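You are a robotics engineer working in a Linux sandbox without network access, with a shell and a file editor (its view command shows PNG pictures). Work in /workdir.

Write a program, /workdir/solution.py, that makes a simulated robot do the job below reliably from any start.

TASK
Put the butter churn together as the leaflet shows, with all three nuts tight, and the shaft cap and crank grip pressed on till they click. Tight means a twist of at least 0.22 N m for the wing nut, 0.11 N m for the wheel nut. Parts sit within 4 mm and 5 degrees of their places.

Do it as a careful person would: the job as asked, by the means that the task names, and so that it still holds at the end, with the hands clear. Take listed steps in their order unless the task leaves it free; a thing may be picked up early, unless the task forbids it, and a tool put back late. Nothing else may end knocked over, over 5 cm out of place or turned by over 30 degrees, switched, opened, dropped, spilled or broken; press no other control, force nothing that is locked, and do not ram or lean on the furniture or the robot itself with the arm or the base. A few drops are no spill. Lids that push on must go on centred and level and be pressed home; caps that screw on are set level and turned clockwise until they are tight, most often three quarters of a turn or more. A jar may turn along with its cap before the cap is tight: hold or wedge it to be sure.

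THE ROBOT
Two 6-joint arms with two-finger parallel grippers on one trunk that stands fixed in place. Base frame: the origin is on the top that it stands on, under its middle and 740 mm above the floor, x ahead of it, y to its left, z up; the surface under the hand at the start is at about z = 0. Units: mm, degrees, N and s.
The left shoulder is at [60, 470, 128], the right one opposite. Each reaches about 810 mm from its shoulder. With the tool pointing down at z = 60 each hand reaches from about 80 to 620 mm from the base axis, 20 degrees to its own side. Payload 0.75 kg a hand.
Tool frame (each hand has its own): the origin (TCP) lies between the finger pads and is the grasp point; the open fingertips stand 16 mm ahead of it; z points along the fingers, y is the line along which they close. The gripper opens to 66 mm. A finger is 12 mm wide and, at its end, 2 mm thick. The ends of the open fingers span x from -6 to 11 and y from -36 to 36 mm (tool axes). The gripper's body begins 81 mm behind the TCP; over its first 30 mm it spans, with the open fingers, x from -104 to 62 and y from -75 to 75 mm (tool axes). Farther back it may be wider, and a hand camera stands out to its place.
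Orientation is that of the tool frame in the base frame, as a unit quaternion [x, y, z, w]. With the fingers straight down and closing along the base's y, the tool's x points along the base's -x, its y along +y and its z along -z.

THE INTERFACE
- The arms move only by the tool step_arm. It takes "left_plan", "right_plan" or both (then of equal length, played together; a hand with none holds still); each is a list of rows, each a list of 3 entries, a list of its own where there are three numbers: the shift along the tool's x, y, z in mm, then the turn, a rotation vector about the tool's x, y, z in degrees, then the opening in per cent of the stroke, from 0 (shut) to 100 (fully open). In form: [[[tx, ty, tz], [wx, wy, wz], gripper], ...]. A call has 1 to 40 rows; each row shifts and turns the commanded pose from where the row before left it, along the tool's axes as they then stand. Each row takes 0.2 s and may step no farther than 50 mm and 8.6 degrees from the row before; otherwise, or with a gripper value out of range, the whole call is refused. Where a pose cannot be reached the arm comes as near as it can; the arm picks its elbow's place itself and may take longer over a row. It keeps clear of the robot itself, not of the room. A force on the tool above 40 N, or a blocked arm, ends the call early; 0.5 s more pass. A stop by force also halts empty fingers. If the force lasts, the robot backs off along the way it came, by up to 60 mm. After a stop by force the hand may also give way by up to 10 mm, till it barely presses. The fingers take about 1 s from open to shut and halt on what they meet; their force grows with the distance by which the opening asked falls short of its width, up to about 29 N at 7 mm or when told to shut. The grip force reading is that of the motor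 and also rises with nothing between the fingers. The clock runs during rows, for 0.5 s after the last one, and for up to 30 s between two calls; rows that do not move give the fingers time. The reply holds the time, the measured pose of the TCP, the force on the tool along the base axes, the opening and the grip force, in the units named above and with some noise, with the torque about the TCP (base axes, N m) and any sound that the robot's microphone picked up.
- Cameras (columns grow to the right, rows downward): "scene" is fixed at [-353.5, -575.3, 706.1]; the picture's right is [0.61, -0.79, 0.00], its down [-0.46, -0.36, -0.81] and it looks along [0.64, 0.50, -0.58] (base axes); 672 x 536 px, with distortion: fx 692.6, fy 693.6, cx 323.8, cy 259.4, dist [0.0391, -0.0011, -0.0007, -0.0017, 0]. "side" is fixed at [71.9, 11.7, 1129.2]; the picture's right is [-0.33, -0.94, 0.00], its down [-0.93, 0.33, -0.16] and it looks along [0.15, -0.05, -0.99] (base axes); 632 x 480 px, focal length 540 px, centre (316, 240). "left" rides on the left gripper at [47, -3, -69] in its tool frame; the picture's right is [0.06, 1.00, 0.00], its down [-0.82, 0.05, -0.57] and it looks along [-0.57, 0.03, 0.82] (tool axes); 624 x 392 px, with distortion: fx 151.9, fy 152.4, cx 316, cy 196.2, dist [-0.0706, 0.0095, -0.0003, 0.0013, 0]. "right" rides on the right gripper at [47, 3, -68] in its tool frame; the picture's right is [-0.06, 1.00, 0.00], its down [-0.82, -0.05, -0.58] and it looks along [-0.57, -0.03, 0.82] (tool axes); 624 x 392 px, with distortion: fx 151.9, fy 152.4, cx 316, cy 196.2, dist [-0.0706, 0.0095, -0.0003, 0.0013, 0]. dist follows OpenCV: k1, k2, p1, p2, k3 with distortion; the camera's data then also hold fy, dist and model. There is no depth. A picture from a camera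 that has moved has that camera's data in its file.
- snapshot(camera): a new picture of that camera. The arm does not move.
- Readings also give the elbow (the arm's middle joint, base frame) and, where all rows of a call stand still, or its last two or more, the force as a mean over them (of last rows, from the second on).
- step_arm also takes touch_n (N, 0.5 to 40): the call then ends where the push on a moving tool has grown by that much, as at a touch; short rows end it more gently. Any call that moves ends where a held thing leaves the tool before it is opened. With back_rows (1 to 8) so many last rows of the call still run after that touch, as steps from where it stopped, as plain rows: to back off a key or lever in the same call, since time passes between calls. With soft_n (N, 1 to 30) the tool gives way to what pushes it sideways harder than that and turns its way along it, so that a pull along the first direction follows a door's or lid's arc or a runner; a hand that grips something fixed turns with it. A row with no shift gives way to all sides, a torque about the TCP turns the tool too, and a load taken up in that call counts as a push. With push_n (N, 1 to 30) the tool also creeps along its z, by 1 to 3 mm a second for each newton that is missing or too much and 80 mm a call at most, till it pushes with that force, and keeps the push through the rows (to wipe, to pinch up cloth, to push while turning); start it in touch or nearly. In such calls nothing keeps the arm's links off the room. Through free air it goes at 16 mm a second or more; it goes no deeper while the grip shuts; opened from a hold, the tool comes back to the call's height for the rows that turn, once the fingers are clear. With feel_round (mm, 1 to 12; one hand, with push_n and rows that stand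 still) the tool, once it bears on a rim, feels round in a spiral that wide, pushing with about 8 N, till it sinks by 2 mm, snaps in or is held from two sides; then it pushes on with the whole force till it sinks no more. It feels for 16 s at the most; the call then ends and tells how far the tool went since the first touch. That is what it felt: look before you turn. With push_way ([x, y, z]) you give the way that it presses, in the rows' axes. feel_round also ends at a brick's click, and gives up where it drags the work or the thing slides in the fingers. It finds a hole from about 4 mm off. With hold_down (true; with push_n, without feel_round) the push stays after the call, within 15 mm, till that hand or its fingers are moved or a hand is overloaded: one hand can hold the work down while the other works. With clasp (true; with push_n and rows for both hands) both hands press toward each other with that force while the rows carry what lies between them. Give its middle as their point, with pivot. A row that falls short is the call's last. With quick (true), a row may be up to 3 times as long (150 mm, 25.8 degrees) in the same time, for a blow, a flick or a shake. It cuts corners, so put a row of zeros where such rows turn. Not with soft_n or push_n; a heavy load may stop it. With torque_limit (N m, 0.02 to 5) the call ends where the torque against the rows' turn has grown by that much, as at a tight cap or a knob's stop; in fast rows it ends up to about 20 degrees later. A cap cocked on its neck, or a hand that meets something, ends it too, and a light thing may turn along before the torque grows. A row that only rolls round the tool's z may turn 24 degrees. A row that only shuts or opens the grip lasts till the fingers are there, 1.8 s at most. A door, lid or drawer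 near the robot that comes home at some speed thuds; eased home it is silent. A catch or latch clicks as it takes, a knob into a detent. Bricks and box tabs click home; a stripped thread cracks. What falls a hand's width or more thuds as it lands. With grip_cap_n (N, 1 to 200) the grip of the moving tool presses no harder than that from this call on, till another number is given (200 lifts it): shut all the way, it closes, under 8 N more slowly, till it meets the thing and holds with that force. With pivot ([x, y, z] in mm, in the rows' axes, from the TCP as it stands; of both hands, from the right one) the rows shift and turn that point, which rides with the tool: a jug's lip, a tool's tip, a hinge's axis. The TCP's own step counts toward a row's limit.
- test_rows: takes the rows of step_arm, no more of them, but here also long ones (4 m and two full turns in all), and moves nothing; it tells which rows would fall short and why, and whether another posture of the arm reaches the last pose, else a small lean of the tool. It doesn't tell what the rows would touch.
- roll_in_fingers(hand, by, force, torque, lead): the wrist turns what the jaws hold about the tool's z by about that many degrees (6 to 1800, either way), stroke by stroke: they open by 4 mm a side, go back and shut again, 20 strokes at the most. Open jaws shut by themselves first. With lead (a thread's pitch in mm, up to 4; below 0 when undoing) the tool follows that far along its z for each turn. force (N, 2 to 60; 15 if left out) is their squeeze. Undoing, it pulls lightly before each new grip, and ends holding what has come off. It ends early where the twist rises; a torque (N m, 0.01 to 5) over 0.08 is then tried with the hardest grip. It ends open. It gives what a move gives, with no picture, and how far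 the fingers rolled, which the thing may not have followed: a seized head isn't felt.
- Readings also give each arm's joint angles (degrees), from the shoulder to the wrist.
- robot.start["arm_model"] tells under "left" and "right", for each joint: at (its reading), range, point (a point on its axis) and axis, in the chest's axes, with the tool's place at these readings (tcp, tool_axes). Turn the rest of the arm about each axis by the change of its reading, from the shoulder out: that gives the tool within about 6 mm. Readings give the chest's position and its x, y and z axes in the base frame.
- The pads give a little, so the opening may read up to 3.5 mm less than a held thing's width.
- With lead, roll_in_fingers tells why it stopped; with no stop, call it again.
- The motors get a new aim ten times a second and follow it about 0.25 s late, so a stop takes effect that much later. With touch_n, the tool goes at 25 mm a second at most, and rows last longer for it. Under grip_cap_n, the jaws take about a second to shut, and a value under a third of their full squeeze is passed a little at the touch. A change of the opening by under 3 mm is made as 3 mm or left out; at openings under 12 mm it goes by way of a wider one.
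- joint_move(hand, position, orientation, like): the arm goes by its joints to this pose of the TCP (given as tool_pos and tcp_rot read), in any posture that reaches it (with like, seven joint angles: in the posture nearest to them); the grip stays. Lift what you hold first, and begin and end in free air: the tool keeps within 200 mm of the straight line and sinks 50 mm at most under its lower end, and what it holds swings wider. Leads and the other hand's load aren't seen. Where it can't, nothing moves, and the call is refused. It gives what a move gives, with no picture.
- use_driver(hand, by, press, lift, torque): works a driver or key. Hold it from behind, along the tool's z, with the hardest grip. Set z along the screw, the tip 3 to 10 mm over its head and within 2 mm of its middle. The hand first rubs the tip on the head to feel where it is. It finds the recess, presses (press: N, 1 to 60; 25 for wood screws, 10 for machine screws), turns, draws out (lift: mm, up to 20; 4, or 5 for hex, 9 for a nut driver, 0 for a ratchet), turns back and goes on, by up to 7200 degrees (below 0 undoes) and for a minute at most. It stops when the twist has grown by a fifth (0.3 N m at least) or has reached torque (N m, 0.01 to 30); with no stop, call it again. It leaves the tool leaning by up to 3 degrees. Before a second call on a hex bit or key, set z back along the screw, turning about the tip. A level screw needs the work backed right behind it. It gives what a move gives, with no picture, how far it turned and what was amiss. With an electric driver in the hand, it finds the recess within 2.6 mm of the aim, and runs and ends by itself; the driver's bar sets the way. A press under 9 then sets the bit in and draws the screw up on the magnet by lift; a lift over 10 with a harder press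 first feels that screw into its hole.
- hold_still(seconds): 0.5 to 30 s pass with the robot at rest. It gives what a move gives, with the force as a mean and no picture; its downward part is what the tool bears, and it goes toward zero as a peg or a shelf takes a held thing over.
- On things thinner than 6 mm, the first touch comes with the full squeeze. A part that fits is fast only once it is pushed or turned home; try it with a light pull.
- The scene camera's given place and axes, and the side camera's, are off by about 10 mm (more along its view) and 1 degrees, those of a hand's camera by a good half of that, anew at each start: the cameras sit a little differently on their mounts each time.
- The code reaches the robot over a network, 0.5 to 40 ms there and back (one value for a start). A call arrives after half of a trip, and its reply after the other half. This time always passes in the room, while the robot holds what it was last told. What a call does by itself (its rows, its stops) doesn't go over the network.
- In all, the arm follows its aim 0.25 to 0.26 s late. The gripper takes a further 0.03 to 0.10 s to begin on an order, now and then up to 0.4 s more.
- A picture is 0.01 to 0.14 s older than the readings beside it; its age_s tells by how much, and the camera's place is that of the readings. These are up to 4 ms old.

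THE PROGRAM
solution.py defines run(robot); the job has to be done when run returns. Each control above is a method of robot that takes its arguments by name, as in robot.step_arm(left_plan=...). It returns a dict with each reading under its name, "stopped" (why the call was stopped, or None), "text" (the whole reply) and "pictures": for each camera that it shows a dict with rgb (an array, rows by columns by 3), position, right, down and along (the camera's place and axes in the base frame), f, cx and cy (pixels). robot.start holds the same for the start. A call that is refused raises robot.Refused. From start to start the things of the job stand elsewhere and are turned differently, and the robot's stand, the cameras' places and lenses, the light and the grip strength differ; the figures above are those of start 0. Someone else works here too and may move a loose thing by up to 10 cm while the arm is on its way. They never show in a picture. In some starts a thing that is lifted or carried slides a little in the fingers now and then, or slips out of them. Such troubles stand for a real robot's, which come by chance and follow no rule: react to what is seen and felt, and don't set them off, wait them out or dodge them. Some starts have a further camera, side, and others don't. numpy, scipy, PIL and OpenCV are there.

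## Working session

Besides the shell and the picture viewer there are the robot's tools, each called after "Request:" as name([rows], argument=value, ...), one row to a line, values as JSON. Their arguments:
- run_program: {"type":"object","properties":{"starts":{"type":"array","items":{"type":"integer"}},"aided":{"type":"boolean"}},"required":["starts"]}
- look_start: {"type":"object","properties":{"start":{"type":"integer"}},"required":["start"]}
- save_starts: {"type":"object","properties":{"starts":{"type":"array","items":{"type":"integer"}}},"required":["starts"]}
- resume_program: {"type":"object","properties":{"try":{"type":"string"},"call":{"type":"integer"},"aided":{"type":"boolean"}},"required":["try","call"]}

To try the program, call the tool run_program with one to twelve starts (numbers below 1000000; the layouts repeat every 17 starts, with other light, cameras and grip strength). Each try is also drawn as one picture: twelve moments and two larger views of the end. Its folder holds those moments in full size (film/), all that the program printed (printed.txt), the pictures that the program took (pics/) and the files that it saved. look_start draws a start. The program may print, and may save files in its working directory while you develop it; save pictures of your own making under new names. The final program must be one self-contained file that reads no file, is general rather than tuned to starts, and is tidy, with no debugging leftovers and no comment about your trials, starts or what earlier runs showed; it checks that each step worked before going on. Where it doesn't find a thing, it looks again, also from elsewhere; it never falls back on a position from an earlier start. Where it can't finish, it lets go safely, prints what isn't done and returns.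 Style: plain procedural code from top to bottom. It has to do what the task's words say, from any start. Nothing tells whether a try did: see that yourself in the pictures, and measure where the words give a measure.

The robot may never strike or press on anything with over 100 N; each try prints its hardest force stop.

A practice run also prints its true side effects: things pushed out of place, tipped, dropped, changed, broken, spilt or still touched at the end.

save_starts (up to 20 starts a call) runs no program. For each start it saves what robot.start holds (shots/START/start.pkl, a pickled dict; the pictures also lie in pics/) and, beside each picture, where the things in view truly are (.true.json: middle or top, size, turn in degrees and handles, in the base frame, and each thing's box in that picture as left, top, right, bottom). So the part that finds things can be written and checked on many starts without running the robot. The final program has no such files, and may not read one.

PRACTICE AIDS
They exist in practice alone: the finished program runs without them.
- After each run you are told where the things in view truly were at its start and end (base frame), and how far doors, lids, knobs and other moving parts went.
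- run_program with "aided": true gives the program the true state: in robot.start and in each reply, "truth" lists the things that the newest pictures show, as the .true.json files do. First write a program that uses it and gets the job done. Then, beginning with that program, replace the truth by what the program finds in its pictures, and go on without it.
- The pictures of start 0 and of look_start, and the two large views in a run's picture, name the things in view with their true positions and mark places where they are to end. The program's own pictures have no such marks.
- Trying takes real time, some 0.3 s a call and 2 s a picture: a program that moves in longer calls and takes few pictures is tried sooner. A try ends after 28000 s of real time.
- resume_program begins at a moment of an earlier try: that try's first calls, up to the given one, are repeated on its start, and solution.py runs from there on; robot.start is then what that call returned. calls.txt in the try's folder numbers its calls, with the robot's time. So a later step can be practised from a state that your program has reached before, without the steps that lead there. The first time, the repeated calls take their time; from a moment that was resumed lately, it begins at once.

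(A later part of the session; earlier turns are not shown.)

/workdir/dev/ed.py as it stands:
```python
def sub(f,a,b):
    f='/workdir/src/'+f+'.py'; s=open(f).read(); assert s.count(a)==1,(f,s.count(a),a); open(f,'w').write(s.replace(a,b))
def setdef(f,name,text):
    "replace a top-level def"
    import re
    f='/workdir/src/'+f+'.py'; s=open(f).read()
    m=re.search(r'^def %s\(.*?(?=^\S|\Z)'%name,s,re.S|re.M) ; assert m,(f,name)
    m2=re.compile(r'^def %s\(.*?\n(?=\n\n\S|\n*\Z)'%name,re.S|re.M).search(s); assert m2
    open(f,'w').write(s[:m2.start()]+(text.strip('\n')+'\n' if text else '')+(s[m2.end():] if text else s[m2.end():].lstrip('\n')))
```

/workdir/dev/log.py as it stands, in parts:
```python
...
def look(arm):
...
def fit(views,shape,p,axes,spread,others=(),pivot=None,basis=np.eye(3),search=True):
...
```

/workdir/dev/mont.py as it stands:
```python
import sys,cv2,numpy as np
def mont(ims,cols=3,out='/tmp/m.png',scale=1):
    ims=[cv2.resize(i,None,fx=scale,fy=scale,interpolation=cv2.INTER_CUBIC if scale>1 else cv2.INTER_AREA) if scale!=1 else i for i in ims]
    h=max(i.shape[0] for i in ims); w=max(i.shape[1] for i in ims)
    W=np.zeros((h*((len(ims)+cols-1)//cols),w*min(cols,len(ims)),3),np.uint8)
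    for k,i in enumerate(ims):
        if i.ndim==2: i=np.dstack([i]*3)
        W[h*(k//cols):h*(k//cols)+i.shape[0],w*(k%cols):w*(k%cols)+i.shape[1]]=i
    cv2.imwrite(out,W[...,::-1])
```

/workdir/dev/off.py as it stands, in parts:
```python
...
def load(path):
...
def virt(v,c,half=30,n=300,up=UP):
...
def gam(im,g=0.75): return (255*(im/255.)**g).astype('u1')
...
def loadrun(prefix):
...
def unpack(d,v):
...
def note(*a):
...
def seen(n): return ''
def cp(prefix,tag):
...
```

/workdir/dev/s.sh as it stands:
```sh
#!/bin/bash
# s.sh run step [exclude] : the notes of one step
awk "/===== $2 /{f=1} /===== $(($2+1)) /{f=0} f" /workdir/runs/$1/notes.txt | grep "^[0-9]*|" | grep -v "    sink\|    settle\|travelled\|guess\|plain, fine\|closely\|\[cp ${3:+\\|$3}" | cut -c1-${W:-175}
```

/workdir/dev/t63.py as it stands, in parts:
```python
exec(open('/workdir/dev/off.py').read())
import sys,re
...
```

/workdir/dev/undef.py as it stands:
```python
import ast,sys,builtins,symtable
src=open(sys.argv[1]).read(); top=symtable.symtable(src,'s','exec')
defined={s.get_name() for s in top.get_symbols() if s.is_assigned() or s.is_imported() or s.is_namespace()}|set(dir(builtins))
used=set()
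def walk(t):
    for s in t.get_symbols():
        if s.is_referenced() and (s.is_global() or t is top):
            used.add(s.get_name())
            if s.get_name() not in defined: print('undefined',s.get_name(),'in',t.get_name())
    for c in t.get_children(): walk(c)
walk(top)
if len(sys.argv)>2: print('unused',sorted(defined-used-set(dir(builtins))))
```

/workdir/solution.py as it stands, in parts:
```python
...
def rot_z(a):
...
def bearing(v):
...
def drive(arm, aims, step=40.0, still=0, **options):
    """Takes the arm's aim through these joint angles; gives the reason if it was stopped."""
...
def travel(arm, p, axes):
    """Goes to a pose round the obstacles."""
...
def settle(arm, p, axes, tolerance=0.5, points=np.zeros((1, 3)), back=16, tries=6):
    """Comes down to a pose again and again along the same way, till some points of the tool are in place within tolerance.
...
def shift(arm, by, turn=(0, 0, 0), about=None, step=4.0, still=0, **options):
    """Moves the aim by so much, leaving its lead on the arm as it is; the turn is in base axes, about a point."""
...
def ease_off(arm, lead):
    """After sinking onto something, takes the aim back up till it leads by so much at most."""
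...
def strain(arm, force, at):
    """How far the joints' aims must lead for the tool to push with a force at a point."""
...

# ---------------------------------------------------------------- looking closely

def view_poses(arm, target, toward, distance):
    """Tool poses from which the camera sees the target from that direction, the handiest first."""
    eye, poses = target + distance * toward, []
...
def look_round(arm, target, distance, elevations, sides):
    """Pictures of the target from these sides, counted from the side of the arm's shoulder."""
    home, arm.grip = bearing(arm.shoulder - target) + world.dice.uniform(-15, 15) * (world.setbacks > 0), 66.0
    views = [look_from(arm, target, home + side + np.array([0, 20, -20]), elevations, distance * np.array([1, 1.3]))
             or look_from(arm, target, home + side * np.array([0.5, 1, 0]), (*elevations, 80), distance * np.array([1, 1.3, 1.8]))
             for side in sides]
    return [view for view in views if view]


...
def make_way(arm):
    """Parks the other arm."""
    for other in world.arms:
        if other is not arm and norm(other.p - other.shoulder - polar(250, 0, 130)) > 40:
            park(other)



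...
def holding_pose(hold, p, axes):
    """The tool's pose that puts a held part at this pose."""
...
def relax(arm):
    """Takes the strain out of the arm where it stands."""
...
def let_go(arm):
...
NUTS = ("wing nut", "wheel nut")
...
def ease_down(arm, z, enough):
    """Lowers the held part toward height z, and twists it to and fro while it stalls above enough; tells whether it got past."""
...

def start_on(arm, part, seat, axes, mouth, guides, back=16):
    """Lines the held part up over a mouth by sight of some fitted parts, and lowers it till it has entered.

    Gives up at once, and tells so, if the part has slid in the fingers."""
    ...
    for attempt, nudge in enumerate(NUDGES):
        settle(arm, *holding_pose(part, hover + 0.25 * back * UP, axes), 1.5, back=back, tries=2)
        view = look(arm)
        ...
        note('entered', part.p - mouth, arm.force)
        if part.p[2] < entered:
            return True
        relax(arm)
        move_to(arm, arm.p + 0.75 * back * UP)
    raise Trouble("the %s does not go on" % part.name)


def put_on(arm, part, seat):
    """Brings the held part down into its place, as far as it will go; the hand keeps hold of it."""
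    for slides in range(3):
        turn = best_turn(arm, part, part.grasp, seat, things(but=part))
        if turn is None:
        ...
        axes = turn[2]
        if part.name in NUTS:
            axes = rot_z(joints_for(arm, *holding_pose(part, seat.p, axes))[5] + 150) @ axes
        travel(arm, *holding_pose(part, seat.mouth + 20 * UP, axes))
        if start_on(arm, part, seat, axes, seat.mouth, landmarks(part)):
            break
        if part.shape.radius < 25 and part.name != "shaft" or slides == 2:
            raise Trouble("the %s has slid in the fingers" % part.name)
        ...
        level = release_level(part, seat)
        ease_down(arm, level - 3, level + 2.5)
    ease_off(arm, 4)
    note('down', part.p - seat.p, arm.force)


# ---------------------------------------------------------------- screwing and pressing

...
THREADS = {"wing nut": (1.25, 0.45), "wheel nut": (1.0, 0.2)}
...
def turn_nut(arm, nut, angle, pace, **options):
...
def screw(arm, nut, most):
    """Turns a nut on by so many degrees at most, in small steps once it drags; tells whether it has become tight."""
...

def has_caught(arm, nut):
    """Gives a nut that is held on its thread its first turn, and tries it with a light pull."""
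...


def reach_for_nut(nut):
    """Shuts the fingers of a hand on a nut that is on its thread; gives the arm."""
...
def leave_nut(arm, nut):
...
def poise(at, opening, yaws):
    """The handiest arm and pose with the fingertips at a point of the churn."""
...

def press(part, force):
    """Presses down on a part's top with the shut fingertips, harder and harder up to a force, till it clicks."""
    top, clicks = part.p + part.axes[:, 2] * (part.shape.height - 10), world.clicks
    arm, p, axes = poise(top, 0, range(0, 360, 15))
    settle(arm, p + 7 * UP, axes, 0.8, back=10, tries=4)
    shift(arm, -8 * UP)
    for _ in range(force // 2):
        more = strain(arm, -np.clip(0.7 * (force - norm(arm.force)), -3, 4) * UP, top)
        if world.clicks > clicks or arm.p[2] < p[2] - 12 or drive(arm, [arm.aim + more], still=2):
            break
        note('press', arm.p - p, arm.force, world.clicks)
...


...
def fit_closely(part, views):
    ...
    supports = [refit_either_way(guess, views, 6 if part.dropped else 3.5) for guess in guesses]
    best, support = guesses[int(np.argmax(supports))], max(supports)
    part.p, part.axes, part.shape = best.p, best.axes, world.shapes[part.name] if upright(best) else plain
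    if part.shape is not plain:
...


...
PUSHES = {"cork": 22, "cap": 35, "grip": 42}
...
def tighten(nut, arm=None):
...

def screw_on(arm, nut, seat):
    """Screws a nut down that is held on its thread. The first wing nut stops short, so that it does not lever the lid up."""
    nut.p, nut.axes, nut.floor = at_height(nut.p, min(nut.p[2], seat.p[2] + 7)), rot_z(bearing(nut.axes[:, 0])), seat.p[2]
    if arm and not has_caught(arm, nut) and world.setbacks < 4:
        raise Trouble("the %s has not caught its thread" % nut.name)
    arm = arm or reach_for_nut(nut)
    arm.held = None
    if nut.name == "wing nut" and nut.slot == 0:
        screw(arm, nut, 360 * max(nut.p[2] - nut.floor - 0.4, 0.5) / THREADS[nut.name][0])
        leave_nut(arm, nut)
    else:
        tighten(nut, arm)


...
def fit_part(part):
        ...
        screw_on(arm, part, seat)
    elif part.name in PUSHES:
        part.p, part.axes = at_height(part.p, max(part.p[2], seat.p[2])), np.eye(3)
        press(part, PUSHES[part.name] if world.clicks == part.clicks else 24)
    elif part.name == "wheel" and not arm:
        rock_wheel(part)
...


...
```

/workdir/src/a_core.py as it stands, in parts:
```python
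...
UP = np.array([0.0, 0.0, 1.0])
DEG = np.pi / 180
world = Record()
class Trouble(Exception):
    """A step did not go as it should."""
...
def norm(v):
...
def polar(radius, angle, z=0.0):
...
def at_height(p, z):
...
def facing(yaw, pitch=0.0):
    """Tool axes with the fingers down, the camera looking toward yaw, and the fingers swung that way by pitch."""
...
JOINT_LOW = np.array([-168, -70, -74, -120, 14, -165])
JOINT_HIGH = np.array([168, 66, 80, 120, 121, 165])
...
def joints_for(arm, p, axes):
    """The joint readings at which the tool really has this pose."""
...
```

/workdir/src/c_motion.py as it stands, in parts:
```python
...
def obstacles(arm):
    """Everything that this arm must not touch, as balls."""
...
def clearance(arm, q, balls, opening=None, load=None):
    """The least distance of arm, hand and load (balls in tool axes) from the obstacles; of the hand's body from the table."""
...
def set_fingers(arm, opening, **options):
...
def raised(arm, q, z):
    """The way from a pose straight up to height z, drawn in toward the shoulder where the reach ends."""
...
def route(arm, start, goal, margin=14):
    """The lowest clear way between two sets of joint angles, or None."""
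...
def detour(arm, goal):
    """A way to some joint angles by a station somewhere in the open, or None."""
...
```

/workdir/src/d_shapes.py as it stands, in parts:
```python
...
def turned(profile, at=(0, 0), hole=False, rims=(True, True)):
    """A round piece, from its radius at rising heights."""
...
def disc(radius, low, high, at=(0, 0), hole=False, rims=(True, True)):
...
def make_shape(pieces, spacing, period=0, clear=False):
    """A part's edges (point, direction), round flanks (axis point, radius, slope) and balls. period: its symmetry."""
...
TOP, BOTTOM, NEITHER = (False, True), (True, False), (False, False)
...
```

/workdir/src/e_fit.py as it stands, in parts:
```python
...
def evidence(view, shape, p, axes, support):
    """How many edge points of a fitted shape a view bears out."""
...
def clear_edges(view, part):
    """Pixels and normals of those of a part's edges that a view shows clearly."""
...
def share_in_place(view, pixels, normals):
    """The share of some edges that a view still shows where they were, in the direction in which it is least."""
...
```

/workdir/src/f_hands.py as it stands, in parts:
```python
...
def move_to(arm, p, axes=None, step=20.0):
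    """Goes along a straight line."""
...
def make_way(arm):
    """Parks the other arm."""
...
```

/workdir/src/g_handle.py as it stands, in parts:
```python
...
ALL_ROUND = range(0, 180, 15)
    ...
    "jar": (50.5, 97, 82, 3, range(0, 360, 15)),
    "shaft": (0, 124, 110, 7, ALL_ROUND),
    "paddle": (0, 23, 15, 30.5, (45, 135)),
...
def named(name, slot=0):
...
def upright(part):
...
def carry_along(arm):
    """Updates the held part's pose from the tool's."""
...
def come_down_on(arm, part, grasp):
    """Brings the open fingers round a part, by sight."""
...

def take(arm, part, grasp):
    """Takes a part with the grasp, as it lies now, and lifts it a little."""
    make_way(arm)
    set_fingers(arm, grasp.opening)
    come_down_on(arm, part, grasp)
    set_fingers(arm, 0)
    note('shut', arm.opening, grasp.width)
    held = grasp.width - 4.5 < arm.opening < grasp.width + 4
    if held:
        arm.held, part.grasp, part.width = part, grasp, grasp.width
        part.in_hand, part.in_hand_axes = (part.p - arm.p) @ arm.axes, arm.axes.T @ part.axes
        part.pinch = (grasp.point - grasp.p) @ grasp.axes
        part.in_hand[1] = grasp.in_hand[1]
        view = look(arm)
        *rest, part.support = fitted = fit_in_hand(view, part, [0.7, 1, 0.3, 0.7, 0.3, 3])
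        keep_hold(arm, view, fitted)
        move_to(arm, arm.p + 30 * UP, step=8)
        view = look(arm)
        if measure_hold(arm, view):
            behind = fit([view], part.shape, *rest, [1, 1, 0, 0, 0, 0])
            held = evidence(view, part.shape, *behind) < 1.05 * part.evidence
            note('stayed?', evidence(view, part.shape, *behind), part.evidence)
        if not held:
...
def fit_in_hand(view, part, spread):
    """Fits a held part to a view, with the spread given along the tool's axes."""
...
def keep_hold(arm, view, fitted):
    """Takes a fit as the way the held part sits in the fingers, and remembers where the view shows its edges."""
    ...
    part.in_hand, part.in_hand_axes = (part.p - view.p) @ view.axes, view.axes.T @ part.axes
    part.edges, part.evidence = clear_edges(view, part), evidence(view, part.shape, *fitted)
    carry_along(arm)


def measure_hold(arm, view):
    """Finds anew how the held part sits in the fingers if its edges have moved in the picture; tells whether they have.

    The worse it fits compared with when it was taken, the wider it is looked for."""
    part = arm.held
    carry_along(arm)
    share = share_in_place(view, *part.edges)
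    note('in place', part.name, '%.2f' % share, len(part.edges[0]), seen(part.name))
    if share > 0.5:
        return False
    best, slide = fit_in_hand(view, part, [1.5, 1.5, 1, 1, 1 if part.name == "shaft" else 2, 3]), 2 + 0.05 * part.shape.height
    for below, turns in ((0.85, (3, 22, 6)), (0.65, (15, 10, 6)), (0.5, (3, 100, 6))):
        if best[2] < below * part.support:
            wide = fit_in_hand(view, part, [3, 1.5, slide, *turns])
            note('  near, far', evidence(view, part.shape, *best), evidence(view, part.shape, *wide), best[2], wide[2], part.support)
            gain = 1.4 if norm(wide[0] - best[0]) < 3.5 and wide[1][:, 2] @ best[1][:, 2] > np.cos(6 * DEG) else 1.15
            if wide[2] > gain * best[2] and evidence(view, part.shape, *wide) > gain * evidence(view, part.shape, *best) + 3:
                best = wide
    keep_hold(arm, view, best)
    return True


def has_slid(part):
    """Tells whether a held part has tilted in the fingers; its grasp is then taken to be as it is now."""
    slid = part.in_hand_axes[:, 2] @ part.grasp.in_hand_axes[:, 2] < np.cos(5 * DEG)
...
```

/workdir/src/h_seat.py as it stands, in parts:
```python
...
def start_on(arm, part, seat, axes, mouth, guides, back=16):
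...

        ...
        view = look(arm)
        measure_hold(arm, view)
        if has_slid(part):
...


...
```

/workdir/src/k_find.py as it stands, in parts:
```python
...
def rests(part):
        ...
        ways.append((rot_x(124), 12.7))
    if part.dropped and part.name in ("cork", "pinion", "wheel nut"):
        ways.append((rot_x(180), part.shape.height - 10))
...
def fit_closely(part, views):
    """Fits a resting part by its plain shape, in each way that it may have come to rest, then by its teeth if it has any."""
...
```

```bash
cd /workdir; grep -n '"cap"\|"spacer"\|"grip"' -A1 src/d_shapes.py; cat > /tmp/t.py <<'E'
exec(open('/workdir/dev/off.py').read())
d=loadrun('047_start72'); ims=[]; done=set()
for k,e in enumerate(d['fits']):
    if e['name']=='cap' and e['call'] in (1133,1136,1145,1147,1176,1179,1188,1291,1302):
        for v in e['views']:
            if v['snap'] in done: continue
            done.add(v['snap']); p,A,s=e['out']; im,_=virt(unpack(d,v),p+A@[0,0,8],20,160); im=gam(im).copy(); cv2.putText(im,'%d'%v['snap'],(3,12),0,.45,(255,0,0)); ims.append(im)
while len(ims)%6: ims.append(ims[0]*0)
cv2.imwrite('/tmp/m.png',np.vstack([np.hstack(ims[i:i+6]) for i in range(0,len(ims),6)])[...,::-1])
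E
python3 /tmp/t.py;  W=170 dev/s.sh 047_start72 13 "near, far\|in place\|gauge\|entered\|hold cap\|felt" | tail -42 | head -34
```

```text
152:        "cap": make_shape([turned([(0, 8), (12.5, 8), (14.2, 7.2)])], 1.2),
153:        "spacer": make_shape([disc(9.4, 0, 12), disc(4.4, 0, 12, hole=True)], 1.2),
154-        "wheel": make_shape([slab(gear(32, 35.5, 40.3, 5, 3.4, 1.4) @ rot_z(5.625)[:2, :2].T, 0, 10, rims=TOP), disc(11, 10, 19),
--
158:        "grip": make_shape([turned([(0, 7.5), (24, 7.5), (29, 8.5), (36, 10.2), (42, 10.3), (45.5, 9.5), (47.5, 7.5), (48, 5)], rims=BOTTOM),
159-                            disc(3.5, 0, 15, hole=True, rims=BOTTOM)], 1.5),
1301|260 shut 14.5 16
1359|266 down [-4.89  5.65 -0.94] [-2.   3.   4.4]
1371|266 press [-0.77  0.06 -3.58] [ 3.1 -4.4  2.2] 0
1372|266 press [-1.17  0.07 -3.78] [ 1.8 -2.1  1.6] 0
1373|266 press [-1.18  0.45 -6.64] [ 0.5 -0.9  2.2] 0
1374|266 press [ -2.19   2.03 -10.8 ] [ 2.2 -1.4  4. ] 0
1375|266 press [ -2.6    2.61 -14.96] [ 2.1 -0.7  3.5] 0
1383|269 churn lid 3 [-0.14 -0.29  0.  ] -0.2 0.51
1383|269 pinion 164.42 0.28 <rel(1,-0) z151.0 y166.0 t0>
1383|269 seated? cap home [ 0.11  0.25 -0.14] 0.13 high [-2.59 -0.28  2.81] 0.09 tilt 0.2 <rel(-27,-39) z136.0 y136.0 t90>
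1383|269 TROUBLE the cap does not sit in its place
1389|272 churn lid 3 [0.06 0.11 0.  ] 0.05 0.50
1389|272 pinion 165.15 0.31 <rel(1,-0) z151.0 y166.0 t0>
1389|272 seated? cap home [0.11 0.52 0.01] 0.13 high [-0.59  0.35  4.2 ] 0.05 tilt 0.1 <rel(-27,-39) z136.0 y136.0 t90>
1407|280 examine cap 2 [ 628.38 -211.91    8.  ] [ 0.02 -1.    0.  ] -88.95 0.08 <rel(-27,-39) z136.0 y136.0 t90>
1556|349 examine cap 1 [699.76 265.31   8.  ] [ 0.1 -1.   0. ] -84.54 0.33 <rel(-27,-39) z136.0 y136.0 t90>
1556|349 TROUBLE the cap cannot be taken
1556|349 churn lid 0 [0. 0. 0.] 0.0 0.00
1556|349 find churn [0. 0. 0.] -44.0 0.0
1556|349 TROUBLE the churn is not where it was
1556|349 churn lid 0 [0. 0. 0.] 0.0 0.00
1556|349 find churn [0. 0. 0.] -44.0 0.0
1556|349 TROUBLE the churn is not where it was
1556|349 churn lid 0 [0. 0. 0.] 0.0 0.00
1556|349 find churn [0. 0. 0.] -44.0 0.0
1556|349 TROUBLE the churn is not where it was
1556|349 churn lid 0 [0. 0. 0.] 0.0 0.00
1556|349 find churn [0. 0. 0.] -44.0 0.0
1556|349 TROUBLE the churn is not where it was
1556|349 churn lid 0 [0. 0. 0.] 0.0 0.00
1556|349 find churn [0. 0. 0.] -44.0 0.0
1556|349 TROUBLE the churn is not where it was
1556|349 churn lid 0 [0. 0. 0.] 0.0 0.00
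1556|349 find churn [0. 0. 0.] -44.0 0.0
```

View /tmp/m.png

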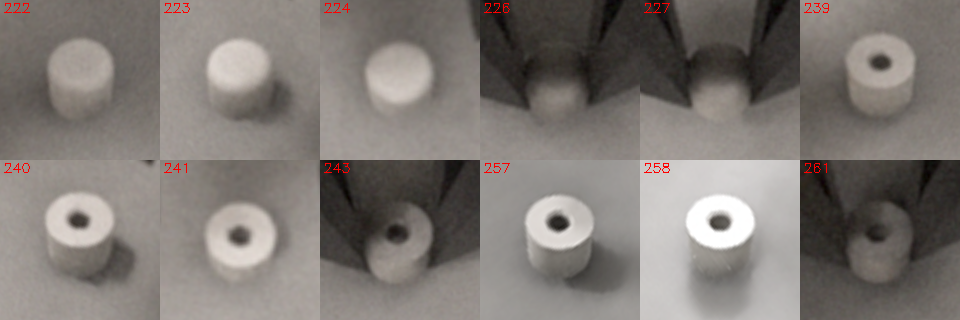

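```bash
cd /workdir; for f in runs/047_*/notes.txt; do r=$(basename $(dirname $f)); grep -v "settle\|sink\|guess\|closely" $f | grep -B7 "TROUBLE.*has slid\|TROUBLE.*slipped" | grep "in place\|hold \|near, far\|TROUBLE\|SLIP" | sed "s/^/${r#047_start} /" | cut -c1-150; done | grep -v "^68"
```

```text
59 142|53 hold jar [ 2.29  1.84 -0.59] [0.49 0.02 2.61] 0.34
59 144|54 in place jar 0.56 80 <rel(-183,-16) z19.0 y-177.0 t1>
59 146|55 in place jar 0.05 80 <rel(314,-30) z19.0 y110.0 t11>
59 146|55   near, far 10.51 95.61 0.05 0.43 0.34
59 146|55 hold jar [-22.    -1.8   10.75] [  0.53 -12.67  -2.89] 0.43
59 146|55 TROUBLE the jar has slid in the fingers
59 258|81 hold wing nut [-0.09  0.43  0.09] [ 0.02  0.03 -0.16] 0.59
59 260|82 in place wing nut 0.52 126 <at(95,-68) z-6.0 y-47.0 t90; rel(68,154) z21.0 y-83.0 t85>
59 261|82 SLIP wing nut 0.0 [442.97  63.11 280.72] base [270.91  72.67   0.  ] <at(95,-68) z-6.0 y-47.0 t90; rel(68,154) z21.0 y-83.0 t85>
59 261|82 TROUBLE the wing nut has slipped out of the fingers
59 923|218 hold wing nut [0.31 1.89 0.07] [-0.19  0.03  5.5 ] 0.66
59 925|219 in place wing nut 0.88 116 <rel(-153,-141) z25.0 y145.0 t91; rel(72,1) z141.0 y62.0 t0>
59 928|220 in place wing nut 0.44 116 <rel(-144,-150) z27.0 y91.0 t8; rel(72,1) z141.0 y62.0 t0>
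59 928|220 hold wing nut [-0.32  0.04  0.65] [-0.07  0.53  1.28] 0.66
59 928|220 TROUBLE the wing nut has slid in the fingers
60 724|154 hold wing nut [ 0.08 -0.88  0.06] [ 0.21  0.01 -5.74] 0.64
60 726|155 in place wing nut 0.87 136 <rel(-187,-74) z25.0 y-77.0 t90; at(511,-425) z0.0 y8.0 t90>
60 729|156 in place wing nut 0.67 136 <rel(-181,-107) z28.0 y168.0 t6; at(511,-425) z0.0 y8.0 t90>
60 729|156 TROUBLE the wing nut has slid in the fingers
62 1153|238 hold cap [0.2  0.7  0.04] [ 0.03 -0.02 -0.  ] 0.55
62 1155|239 in place cap 0.39 32 <rel(15,244) z23.0 y173.0 t1>
62 1155|239   near, far 12.25 21.94 0.27 0.38 0.55
62 1155|239 hold cap [0.69 0.82 1.1 ] [ 0.05 12.09  0.02] 0.38
62 1159|240 in place cap 0.82 26 <rel(-2,-2) z182.0 y98.0 t12>
62 1160|240 TROUBLE the cap has slid in the fingers
62 1162|241 hold cap [-0.24 -0.44  0.3 ] [ 0.02 -0.19 -0.  ] 0.46
62 1164|242 in place cap 0.46 34 <rel(-166,54) z32.0 y113.0 t12>
62 1164|242   near, far 12.83 18.38 0.27 0.31 0.55
62 1164|242   near, far 12.83 15.58 0.27 0.29 0.55
62 1164|242   near, far 12.83 20.66 0.27 0.45 0.55
62 1164|242 hold cap [ 6.15 -0.05 -8.43] [-0.12 88.36 -0.03] 0.45
62 1164|242 TROUBLE the cap has slid in the fingers
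62 1612|332 hold grip [0.27 0.81 0.02] [-0.06  0.03 -0.  ] 0.67
62 1614|333 in place grip 0.91 60 <rel(27,-261) z23.0 y26.0 t1>
62 1617|334 in place grip 0.17 60 <rel(-28,44) z184.0 y66.0 t1>
62 1617|334   near, far 33.4 41.47 0.53 0.66 0.67
62 1617|334 hold grip [ 5.82 -0.71  0.93] [0.37 7.76 0.05] 0.66
62 1618|334 TROUBLE the grip has slid in the fingers
63 145|53 hold grip [-0.11  0.05 -0.05] [-0.    0.01  0.12] 0.87
63 147|54 in place grip 0.93 61 <rel(202,-11) z21.0 y123.0 t85>
63 148|54 SLIP grip 0.0 [334.43 229.33 148.06] base [432.65  32.91   0.  ] <rel(202,-11) z21.0 y123.0 t85>
63 148|54 TROUBLE the grip has slipped out of the fingers
64 110|46 hold jar [ 0.05 -0.19 -0.05] [-0.2  -0.21 -0.45] 0.51
64 112|47 in place jar 0.54 115 <rel(-157,-200) z27.0 y60.0 t1>
64 113|47 SLIP jar 0.0 [ 71.4  293.36 201.75] base [263.44  86.59   0.  ] <rel(-157,-200) z27.0 y60.0 t1>
64 113|47 TROUBLE the jar has slipped out of the fingers
67 1108|219 hold cap [-0.26  0.89 -0.05] [-0.01  0.01 -0.  ] 0.32
67 1110|220 in place cap 0.91 23 <rel(-269,-173) z28.0 y-51.0 t0>
67 1114|221 in place cap 0.31 23 <rel(1,-2) z181.0 y70.0 t0>
67 1114|221   near, far 9.89 16.68 0.17 0.28 0.32
67 1114|221 hold cap [ 2.76  0.24 -2.03] [ 0.63 19.84  0.14] 0.28
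67 1115|221 TROUBLE the cap has slid in the fingers
69 133|49 hold grip [-0.04  0.16 -0.03] [0.   0.04 0.03] 0.45
69 135|50 in place grip 0.57 41 <rel(157,91) z17.0 y-141.0 t87>
69 138|51 in place grip 0.02 41 <rel(-229,-37) z15.0 y44.0 t66>
69 138|51   near, far 35.45 72.64 0.37 0.8 0.45
69 138|51 hold grip [ 5.68 -0.95  9.32] [ -0.08 -18.66  -0.43] 0.8
69 138|51 TROUBLE the grip has slid in the fingers
```

```bash
cd /workdir; grep "^15[45][0-9]|" runs/047_start72/notes.txt | grep -v guess | head -8 | cut -c1-250; cat > /tmp/t.py <<'E'
exec(open('/workdir/dev/off.py').read())
cp('047_start72','s13'); d=pickle.load(open('/workdir/runs/047_start72/log.pkl','rb'))
for a,b in zip(world.arms,d['arms']):
    vars(a).update(b); print(a.name,a.p,a.q,a.grip,a.opening)
print(JOINT_LOW,JOINT_HIGH,world.worker.name)
arm=world.worker; B=obstacles(arm); print(clearance(arm,arm.q,B),clearance(arm,arm.q,world.leaflet_balls))
goal=joints_for(arm,at_height(arm.shoulder+polar(250,0),260),facing(0)); print(goal)
for m in (14,7,0): print(m,route(arm,arm.q,goal,m) is not None)
for z in (arm.p[2]+30,200,300): print([round(clearance(arm,q,B),1) for q in raised(arm,arm.q,z)])
print(detour(arm,goal) is not None)
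E
python3 /tmp/t.py
```

```text
1556|349 closely [0.33 0.18 0.31 0.07 0.31 0.15] 0.33
1556|349 examine cap 1 [699.76 265.31   8.  ] [ 0.1 -1.   0. ] -84.54 0.33 <rel(-27,-39) z136.0 y136.0 t90>
1556|349 TROUBLE the cap cannot be taken
1556|349 churn lid 0 [0. 0. 0.] 0.0 0.00
1556|349 find churn [0. 0. 0.] -44.0 0.0
1556|349 TROUBLE the churn is not where it was
1556|349 churn lid 0 [0. 0. 0.] 0.0 0.00
1556|349 find churn [0. 0. 0.] -44.0 0.0
left [713.17 323.99  48.2 ] [ -10.58   45.87  -27.78   -9.52   34.58 -109.  ] 66.0 66.0
right [ 308.32 -471.32  260.05] [  0.41 -20.93  15.05  -0.57  95.3   -0.56] 66.0 65.9
[-168  -70  -74 -120   14 -165] [168  66  80 120 121 165] left
17.784893937937504 17.784893937937504
[  0.68 -20.33  14.74  -0.17  97.56  -2.12]
14 False
7 True
0 True
[np.float64(10.1)]
[np.float64(10.2), np.float64(3.7), np.float64(-1.0), np.float64(-4.1), np.float64(-5.3)]
[np.float64(10.2), np.float64(4.0), np.float64(-1.1), np.float64(-5.1), np.float64(-7.2), np.float64(-1.9), np.float64(29.0), np.float64(35.8)]
   detour [544.09 659.69 632.77]
True
```

```bash
cd /workdir; grep -h " entered " runs/04[67]_*/notes.txt | tr -d '[]' | awk '{d=sqrt($3*$3+$4*$4); if ($5<-3 && d>3) print d,$0}' | sort -n | tail -12
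cat > /tmp/e.py <<'E'
exec(open('dev/ed.py').read())
sub('g_handle','"shaft": (0, 124, 110, 7, ALL_ROUND)','"shaft": (0, 113, 100, 7, ALL_ROUND)')
setdef('g_handle','take','''def take(arm, part, grasp):
    """Takes a part with the grasp, as it lies now, and lifts it a little."""
    make_way(arm)
    set_fingers(arm, grasp.opening)
    come_down_on(arm, part, grasp)
    set_fingers(arm, 0)
    note('shut', arm.opening, grasp.width)
    if not max(grasp.width - 4.5, 1.2) < arm.opening < grasp.width + 4:
        set_fingers(arm, grasp.opening)
        move_to(arm, arm.p + (grasp.rise + 10) * UP)
        part.dropped = True
        raise Trouble("the fingers have not got hold of the %s" % part.name)
    arm.held, part.grasp, part.width, part.in_holder = part, grasp, grasp.width, False
    part.in_hand, part.in_hand_axes = (part.p - arm.p) @ arm.axes, arm.axes.T @ part.axes
    part.in_hand[1], part.pinch = grasp.in_hand[1], (grasp.point - grasp.p) @ grasp.axes
    view = look(arm)
    fitted = fit_in_hand(view, part, [0.7, 1, 0.3, 0.7, 0.3, 3])
    part.support = fitted[2]
    keep_hold(arm, view, fitted)
    move_to(arm, arm.p + 30 * UP, step=8)
    measure_hold(arm, look(arm))
''')
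setdef('g_handle','fit_in_hand','''def fit_in_hand(view, part, spread, slid=0):
    """Fits a held part to a view, with the spread given along the tool's axes; it may have slid along its own axis."""
    turns = part.shape.period > 0 or part.name in ("jar", "seal") or not upright(part)
    axes = view.axes @ part.in_hand_axes
    return fit([view], part.shape, view.p + view.axes @ part.in_hand - slid * axes[:, 2], axes,
               np.r_[spread[:5], spread[5] * turns], (), view.p + view.axes @ part.pinch, view.axes)
''')
sub('g_handle','''    part.edges, part.evidence = clear_edges(view, part), evidence(view, part.shape, *fitted)
''','''    part.edges = clear_edges(view, part)
''')
setdef('g_handle','measure_hold','''def measure_hold(arm, view):
    """Finds anew how the held part sits in the fingers if its edges have moved in the picture.

    The worse it fits compared with when it was taken, the wider it is looked for."""
    part = arm.held
    carry_along(arm)
    share = share_in_place(view, *part.edges)
    note('in place', part.name, '%.2f' % share, len(part.edges[0]), seen(part.name))
    if share > 0.5:
        return
    best, slide = fit_in_hand(view, part, [1.5, 1.5, 1, 1, 1 if part.name == "shaft" else 2, 3]), 2 + 0.05 * part.shape.height
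    searches = [(0.85, (3, 1.5, slide, 3, 22, 6), 0), (0.65, (3, 1.5, slide, 15, 10, 6), 0), (0.5, (3, 1.5, slide, 3, 100, 6), 0)]
    if part.name == "shaft":
        searches = [(0.85 + slid / 200, (2, 1, 5, 1.5, 15, 15), slid) for slid in (0, 12, 24, 36)]
    near = best
    for below, spread, slid in searches:
        if (near if slid else best)[2] < below * part.support:
            wide = fit_in_hand(view, part, spread, slid)
            note('  near, far', evidence(view, part.shape, *best), evidence(view, part.shape, *wide), best[2], wide[2], part.support)
            gain = 1.4 if norm(wide[0] - best[0]) < 3.5 and wide[1][:, 2] @ best[1][:, 2] > np.cos(6 * DEG) else 1.15
            if wide[2] > gain * best[2] and evidence(view, part.shape, *wide) > gain * evidence(view, part.shape, *best) + 10:
                best = wide
    keep_hold(arm, view, best)
''')
sub('d_shapes','''"cap": make_shape([turned([(0, 8), (12.5, 8), (14.2, 7.2)])], 1.2),''','''"cap": make_shape([turned([(0, 8), (12.5, 8), (14.2, 7.2)]), disc(2.4, 0, 7, hole=True, rims=BOTTOM)], 1.2),''')
sub('k_find','''part.name in ("cork", "pinion", "wheel nut"):''','''part.name in ("cork", "pinion", "cap", "wheel nut"):''')
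E
python3 /tmp/e.py; ./build.sh dev/m30.py; cat > /tmp/t.py <<'E'
exec(open('/workdir/dev/off.py').read())
# cap: upright or on its head?
cp('047_start72','s13'); d=loadrun('047_start72'); cp('047_start72','s13'); part=named('cap')
for call in (1133,1176,1291):
    e=[e for e in d['fits'] if e['name']=='cap' and e['call']==call][0]; views=[unpack(d,v) for v in e['views']]
    part.p,part.axes,part.dropped=at_height(e['out'][0],0),np.eye(3),True
    print(call,fit_closely(part,views),part.p,part.axes[:,2])
# shaft in hand
for run,call,sup in (('047_start68',292,.51),('047_start68',296,.51),('047_start69',290,.59),('047_start60',305,.48),('047_start64',194,.58)):
    d=loadrun(run); E=[e for e in d['fits'] if e['name']=='shaft' and len(e['views'])==1]
    e0=[e for e in E if e['call']<min(call,292) and 'basis' in e and e['spread'][0] in (0.7,1.5)][-1]
    if run[-2:]=='68': e0=[e for e in E if e['call']==287][0]
    v0=unpack(d,e0['views'][0]); ee=[e for e in E if e['call']==call]
    if not ee: continue
    v=unpack(d,ee[0]['views'][0]); arm=v.arm; arm.p,arm.axes=v.p,v.axes
    part=Record(name='shaft',shape=world.shapes['shaft'],in_hand=(e0['out'][0]-v0.p)@v0.axes,in_hand_axes=v0.axes.T@e0['out'][1],pinch=(e0['pivot']-v0.p)@v0.axes,support=sup,edges=(np.zeros((0,2)),)*2)
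    arm.held=part; print(run,call); measure_hold(arm,v)
E
python3 /tmp/t.py
```

```text
3.39285 523|126 entered -0.65 -3.33 -3.87  0.2 -0.8  8. 
3.81703 1432|309 entered  3.61  1.24 -3.52   8.5 -14.7   5.5
4.96518 357|101 entered -0.59 -4.93 -4.45  3.3 -6.5  7. 
4.97098 510|135 entered  4.85 -1.09 -3.53  7.6 14.9  3.3
6.33281 341|99 entered  1.19 -6.22 -4.58 -1.1  0.8 10.3
6.37279 316|96 entered  1.14 -6.27 -4.07  0.1  2.7 12.1
7.33346 369|102 entered -1.34 -7.21 -6.14 -5.1  3.8  7.9
7.49412 1354|266 entered -4.83  5.73 -7.45  0.6 -2.3  3.4
61.5667 566|191 entered 21.9  57.54 -5.99   5.  -10.6   2.9
   closely [0.58 0.58 0.29 0.45 0.42 0.34 0.54] 0.5813047095070952
1133 0.5813047095070952 [324.19 471.7    0.  ] [0. 0. 1.]
   closely [0.46 0.46 0.35 0.43 0.49 0.37 0.64] 0.6448028136463948
1176 0.6448028136463948 [324.39 498.52  14.2 ] [ 0. -0. -1.]
   closely [0.52 0.52 0.43 0.37 0.41 0.49 0.82] 0.8242767214375657
1291 0.8242767214375657 [156.39 -76.06  14.2 ] [-0. -0. -1.]
047_start68 292
   in place shaft 0.00 0 
     near, far 33.733900757361695 66.74277296174115 0.240956433981155 0.42511320357796917 0.51
     near, far 66.74277296174115 69.2682057274182 0.42511320357796917 0.4411987625950204 0.51
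     near, far 66.74277296174115 104.29686000778835 0.42511320357796917 0.5892477966541715 0.51
     near, far 104.29686000778835 105.39377637410765 0.5892477966541715 0.572792262902759 0.51
   hold shaft [ 8.65  0.37 26.72] [ -0.13   3.47 -16.45] 0.5892477966541715
047_start68 296
   in place shaft 0.00 0 
     near, far 66.86083616971091 107.47491913003694 0.4775774012122208 0.663425426728623 0.51
     near, far 107.47491913003694 109.11720858217491 0.663425426728623 0.6344023754777611 0.51
   hold shaft [-5.14 -0.79 22.93] [ 0.16 -1.87  1.35] 0.663425426728623
047_start69 290
   in place shaft 0.00 0 
     near, far 56.740886037457045 85.05474418529768 0.3397657846554314 0.5062782391982005 0.59
     near, far 85.05474418529768 90.65039359789333 0.5062782391982005 0.4980790857027106 0.59
     near, far 85.05474418529768 83.7961860986251 0.5062782391982005 0.43193910360116033 0.59
     near, far 85.05474418529768 84.59956671259285 0.5062782391982005 0.4188097362009547 0.59
   hold shaft [11.21 -2.05 -1.08] [ 1.26  4.86 14.17] 0.5062782391982005Traceback (most recent call last):
  File "/tmp/t.py", line 11, in <module>
    e0=[e for e in E if e['call']<min(call,292) and 'basis' in e and e['spread'][0] in (0.7,1.5)][-1]
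       ~~~~~~~~~~~~~~~~~~~~~~~~~~~~~~~~~~~~~~~~~~~~~~~~~~~~~~~~~~~~~~~~~~~~~~~~~~~~~~~~~~~~~~~~~~^^^^
IndexError: list index out of range
```

```bash
cd /workdir; cat > /tmp/e.py <<'E'
exec(open('dev/ed.py').read())
sub('k_find','''    best, support = guesses[int(np.argmax(supports))], max(supports)
''','''    best, support = guesses[int(np.argmax(supports + 0.03 * np.array([upright(guess) for guess in guesses])))], max(supports)
''')
sub('h_seat','''def start_on(arm, part, seat, axes, mouth, guides, back=16):''','''def beside(arm, part, axes):
    """How far from its mouth a held part is looked at: the bearing must not be behind the shaft's collar, which looks like it."""
    side = axes @ part.in_hand_axes[1]
    return 22 * (part.name == "shaft") * np.sign(side @ (arm.shoulder - named("base").p)) * side


def start_on(arm, part, seat, axes, mouth, guides, back=16):''')
sub('h_seat','''holding_pose(part, hover + 0.25 * back * UP, axes), 1.5, back=back, tries=2)''','''holding_pose(part, hover + 0.25 * back * UP + beside(arm, part, axes), axes), 1.5, back=back, tries=2)''')
sub('h_seat','''        if part.p[2] < entered:
            return True
        relax(arm)
        move_to(arm, arm.p + 0.75 * back * UP)
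''','''        if part.p[2] < entered and norm((part.p - mouth)[:2]) < 6:
            return True
        relax(arm)
        move_to(arm, arm.p + (0.75 * back + max(mouth[2] - part.p[2], 0)) * UP)
''')
sub('h_seat','''holding_pose(part, seat.mouth + 20 * UP, axes))''','''holding_pose(part, seat.mouth + 20 * UP + beside(arm, part, axes), axes))''')
sub('h_seat','''        ease_down(arm, level - 3, level + 2.5)
    ease_off(arm, 4)
''','''        ease_down(arm, level - 3, level + 2.5)
        if part.name == "cap" and world.clicks == part.clicks:
            bear_down(arm, part.p, 16)
        else:
            ease_off(arm, 4)
''')
sub('f_hands','''

# ---------------------------------------------------------------- looking closely
''','''

def bear_down(arm, at, force):
    """Pushes down at a point, harder and harder up to a force, till something clicks or gives way."""
    clicks, z = world.clicks, arm.p[2]
    for _ in range(force // 2):
        more = strain(arm, -np.clip(0.7 * (force - norm(arm.force)), -3, 4) * UP, at)
        if world.clicks > clicks or arm.p[2] < z - 11 or drive(arm, [arm.aim + more], still=2):
            break
        note('press', arm.p[2] - z, arm.force, world.clicks)


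# ---------------------------------------------------------------- looking closely
''')
setdef('i_screw','press','''def press(part, force):
    """Presses down on a part's top with the shut fingertips."""
    top = part.p + part.axes[:, 2] * (part.shape.height - 10)
    arm, p, axes = poise(top, 0, range(0, 360, 15))
    settle(arm, p + 7 * UP, axes, 0.8, back=10, tries=4)
    shift(arm, -8 * UP)
    bear_down(arm, top, force)
    relax(arm)
    move_to(arm, p + 25 * UP, axes, 8)
''')
setdef('i_screw','has_caught','''def catch_thread(arm, nut, seat):
    """Sets the held nut on its thread and gives it a first turn, till a light pull shows that it has caught."""
    for _ in range(3):
        put_on(arm, nut, seat)
        nut.p, nut.axes, nut.floor = at_height(nut.p, seat.p[2] + 7), rot_z(bearing(nut.axes[:, 0])), seat.p[2]
        turn_nut(arm, nut, 150 - arm.q[5], 7, torque_limit=0.5 * THREADS[nut.name][1])
        relax(arm)
        z = arm.p[2]
        shift(arm, 9 * UP, still=1)
        note('pull test', arm.p[2] - z, arm.force)
        if arm.p[2] < z + 4:
            return shift(arm, -9 * UP, still=1)
        move_to(arm, arm.p + 15 * UP)
    raise Trouble("the %s does not catch its thread" % nut.name)
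''')
setdef('m_steps','screw_on','''def screw_on(arm, nut, seat):
    """Screws a nut down that is on its thread. The first wing nut stops short, so that it does not lever the lid up."""
    nut.p, nut.axes, nut.floor = at_height(nut.p, min(nut.p[2], seat.p[2] + 7)), rot_z(bearing(nut.axes[:, 0])), seat.p[2]
    arm = arm or reach_for_nut(nut)
    arm.held = None
    if nut.name == "wing nut" and nut.slot == 0:
        screw(arm, nut, 360 * max(nut.p[2] - nut.floor - 0.4, 0.5) / THREADS[nut.name][0])
        leave_nut(arm, nut)
    else:
        tighten(nut, arm)
''')
sub('m_steps','''        put_on(arm, part, seat)
        if part.name not in NUTS:
            let_go(arm)
''','''        if part.name in NUTS:
            catch_thread(arm, part, seat)
        else:
            put_on(arm, part, seat)
            let_go(arm)
''')
sub('m_steps','''    elif part.name in PUSHES:
        part.p, part.axes = at_height(part.p, max(part.p[2], seat.p[2])), np.eye(3)
        press(part, PUSHES[part.name] if world.clicks == part.clicks else 24)
''','''    elif part.name in PUSHES and world.clicks == part.clicks:
        part.p, part.axes = at_height(part.p, max(part.p[2], seat.p[2])), np.eye(3)
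        press(part, PUSHES[part.name])
''')
sub('f_hands','''    home, arm.grip = bearing(arm.shoulder - target) + world.dice.uniform(-15, 15) * (world.setbacks > 0), 66.0
''','''    home, arm.grip = bearing(arm.shoulder - target) + world.dice.uniform(-15, 15) * (world.setbacks > 0), 66.0
    if not route(arm, arm.q, joints_for(arm, *parking(arm))):
        park(arm)
''')
setdef('f_hands','park','''def parking(arm):
    return at_height(arm.shoulder + polar(250, 0), 260), facing(0)


def park(arm):
    travel(arm, *parking(arm))
''')
sub('f_hands','''norm(other.p - other.shoulder - polar(250, 0, 130)) > 40''','''norm(other.p - parking(other)[0]) > 40''')
E
python3 /tmp/e.py; ./build.sh dev/m30.py; python3 dev/undef.py solution.py;  W=170 dev/s.sh 047_start61 8 "near, far\|in place\|stroke\|afresh\|  off" | head -42
```

```text
536|125 ===== 8 the wing nut clock 886 cpu 53
541|127 examine wing nut 2 [469.65 -98.99   7.82] [ 0.42  0.91 -0.  ] 155.25 0.59 <at(473,-93) z0.0 y156.0 t90; at(397,113) z0.0 y100.0 t90>
541|127 shift wing nut right 0 -7 [469.65 -98.99   7.82] -> [ 60.   100.     7.82] [-0.26  0.96 -0.  ]
544|128 hover wing nut right 0 0.62
549|129 at grasp [0.37 1.1  0.54] 0.62
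550|129 shut 34.8 36
551|130 hold wing nut [-0.71 -1.4  -0.02] [ 0.15 -0.02 -4.65] 0.59
564|132 set down [-0.13  0.19  0.28] [-0.8  3.9 14. ]
568|133 rests [62.66 98.89  7.81] 0.49 <at(59,107) z-6.0 y-160.0 t90; at(397,113) z0.0 y100.0 t90>
574|135 examine wing nut 2 [63.32 99.4   7.77] [-0.34  0.94  0.01] -159.81 0.60 <at(59,107) z-6.0 y-160.0 t90; at(397,113) z0.0 y100.0 t90>
574|135 shift wing nut left 0 0 [63.32 99.4   7.77] -> [300.   460.     7.77] [-0.64  0.77  0.01]
577|136 hover wing nut left 0 0.59
584|137 at grasp [ 0.06 -0.56 -1.89] 0.61
585|137 shut 34.8 36
586|138 hold wing nut [-1.88 -0.12 -0.17] [-0.01 -0.    2.27] 0.41
595|140 set down [-0.72 -0.57 -0.88] [-0.4  1.1  7.5]
599|141 rests [299.54 459.36   7.8 ] 0.63 <at(294,465) z-6.0 y-145.0 t90; at(397,113) z0.0 y100.0 t90>
603|143 examine wing nut 2 [299.87 459.49   7.8 ] [-0.57  0.82 -0.  ] -145.55 0.63 <at(294,465) z-6.0 y-145.0 t90; at(397,113) z0.0 y100.0 t90>
603|143 shift wing nut left -30 0 [299.87 459.49   7.8 ] -> [300.   460.     1.84] [-0.13  0.21  0.97]
607|144 hover wing nut left -30 0.68
614|145 at grasp [ 1.05 -0.48 -1.29] 0.65
615|145 shut 0.0 36
617|145 TROUBLE the fingers have not got hold of the wing nut
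625|148 churn lid 3 [0.1  0.14 0.  ] -0.42 0.60
625|148 shaft [ 1.2   0.44 17.  ] [0. 0. 1.] -31.43 0.53 <rel(0,2) z17.0 y-122.0 t0>
629|150 examine wing nut 2 [300.2  449.93   7.81] [ 0.61  0.79 -0.  ] 142.52 0.29 <at(313,453) z-6.0 y170.0 t90; at(397,113) z0.0 y100.0 t90>
629|150 shift wing nut left -39 0 [300.2  449.93   7.81] -> [300.   440.     0.67] [-0.06  0.07  1.  ]
632|151 hover wing nut left -39 0.24
632|151 TROUBLE the wing nut is not where it was
638|154 churn lid 3 [ 0.29 -0.03  0.  ] 0.35 0.58
638|154 shaft [ 1.19  0.45 17.  ] [0. 0. 1.] -31.69 0.52 <rel(0,2) z17.0 y-122.0 t0>
642|156 examine wing nut 2 [310.05 445.88   8.02] [ 0.16  0.99 -0.04] 170.58 0.49 <at(313,453) z-6.0 y170.0 t90; at(397,113) z0.0 y100.0 t90>
642|156 shift wing nut left -39 0 [310.05 445.88   8.02] -> [320.   440.     0.96] [-0.07  0.1   0.99]
645|157 hover wing nut left -39 0.63
653|158 at grasp [ 2.11 -0.01 -4.42] 0.63
655|158 TROUBLE the fingers do not get round the wing nut
662|161 churn lid 3 [-1.01 -0.06  0.  ] -0.03 0.59
662|161 shaft [ 1.19  0.45 17.  ] [0. 0. 1.] -31.37 0.51 <rel(0,2) z17.0 y-122.0 t0>
666|163 examine wing nut 2 [310.69 445.35   8.01] [ 0.16  0.99 -0.04] 169.83 0.50 <at(313,453) z-6.0 y170.0 t90; at(397,113) z0.0 y100.0 t90>
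666|163 shift wing nut left -39 0 [310.69 445.35   8.01] -> [320.   440.     0.94] [-0.07  0.1   0.99]
669|164 hover wing nut left -39 0.65
676|165 at grasp [ 1.36  0.15 -2.02] 0.65
```

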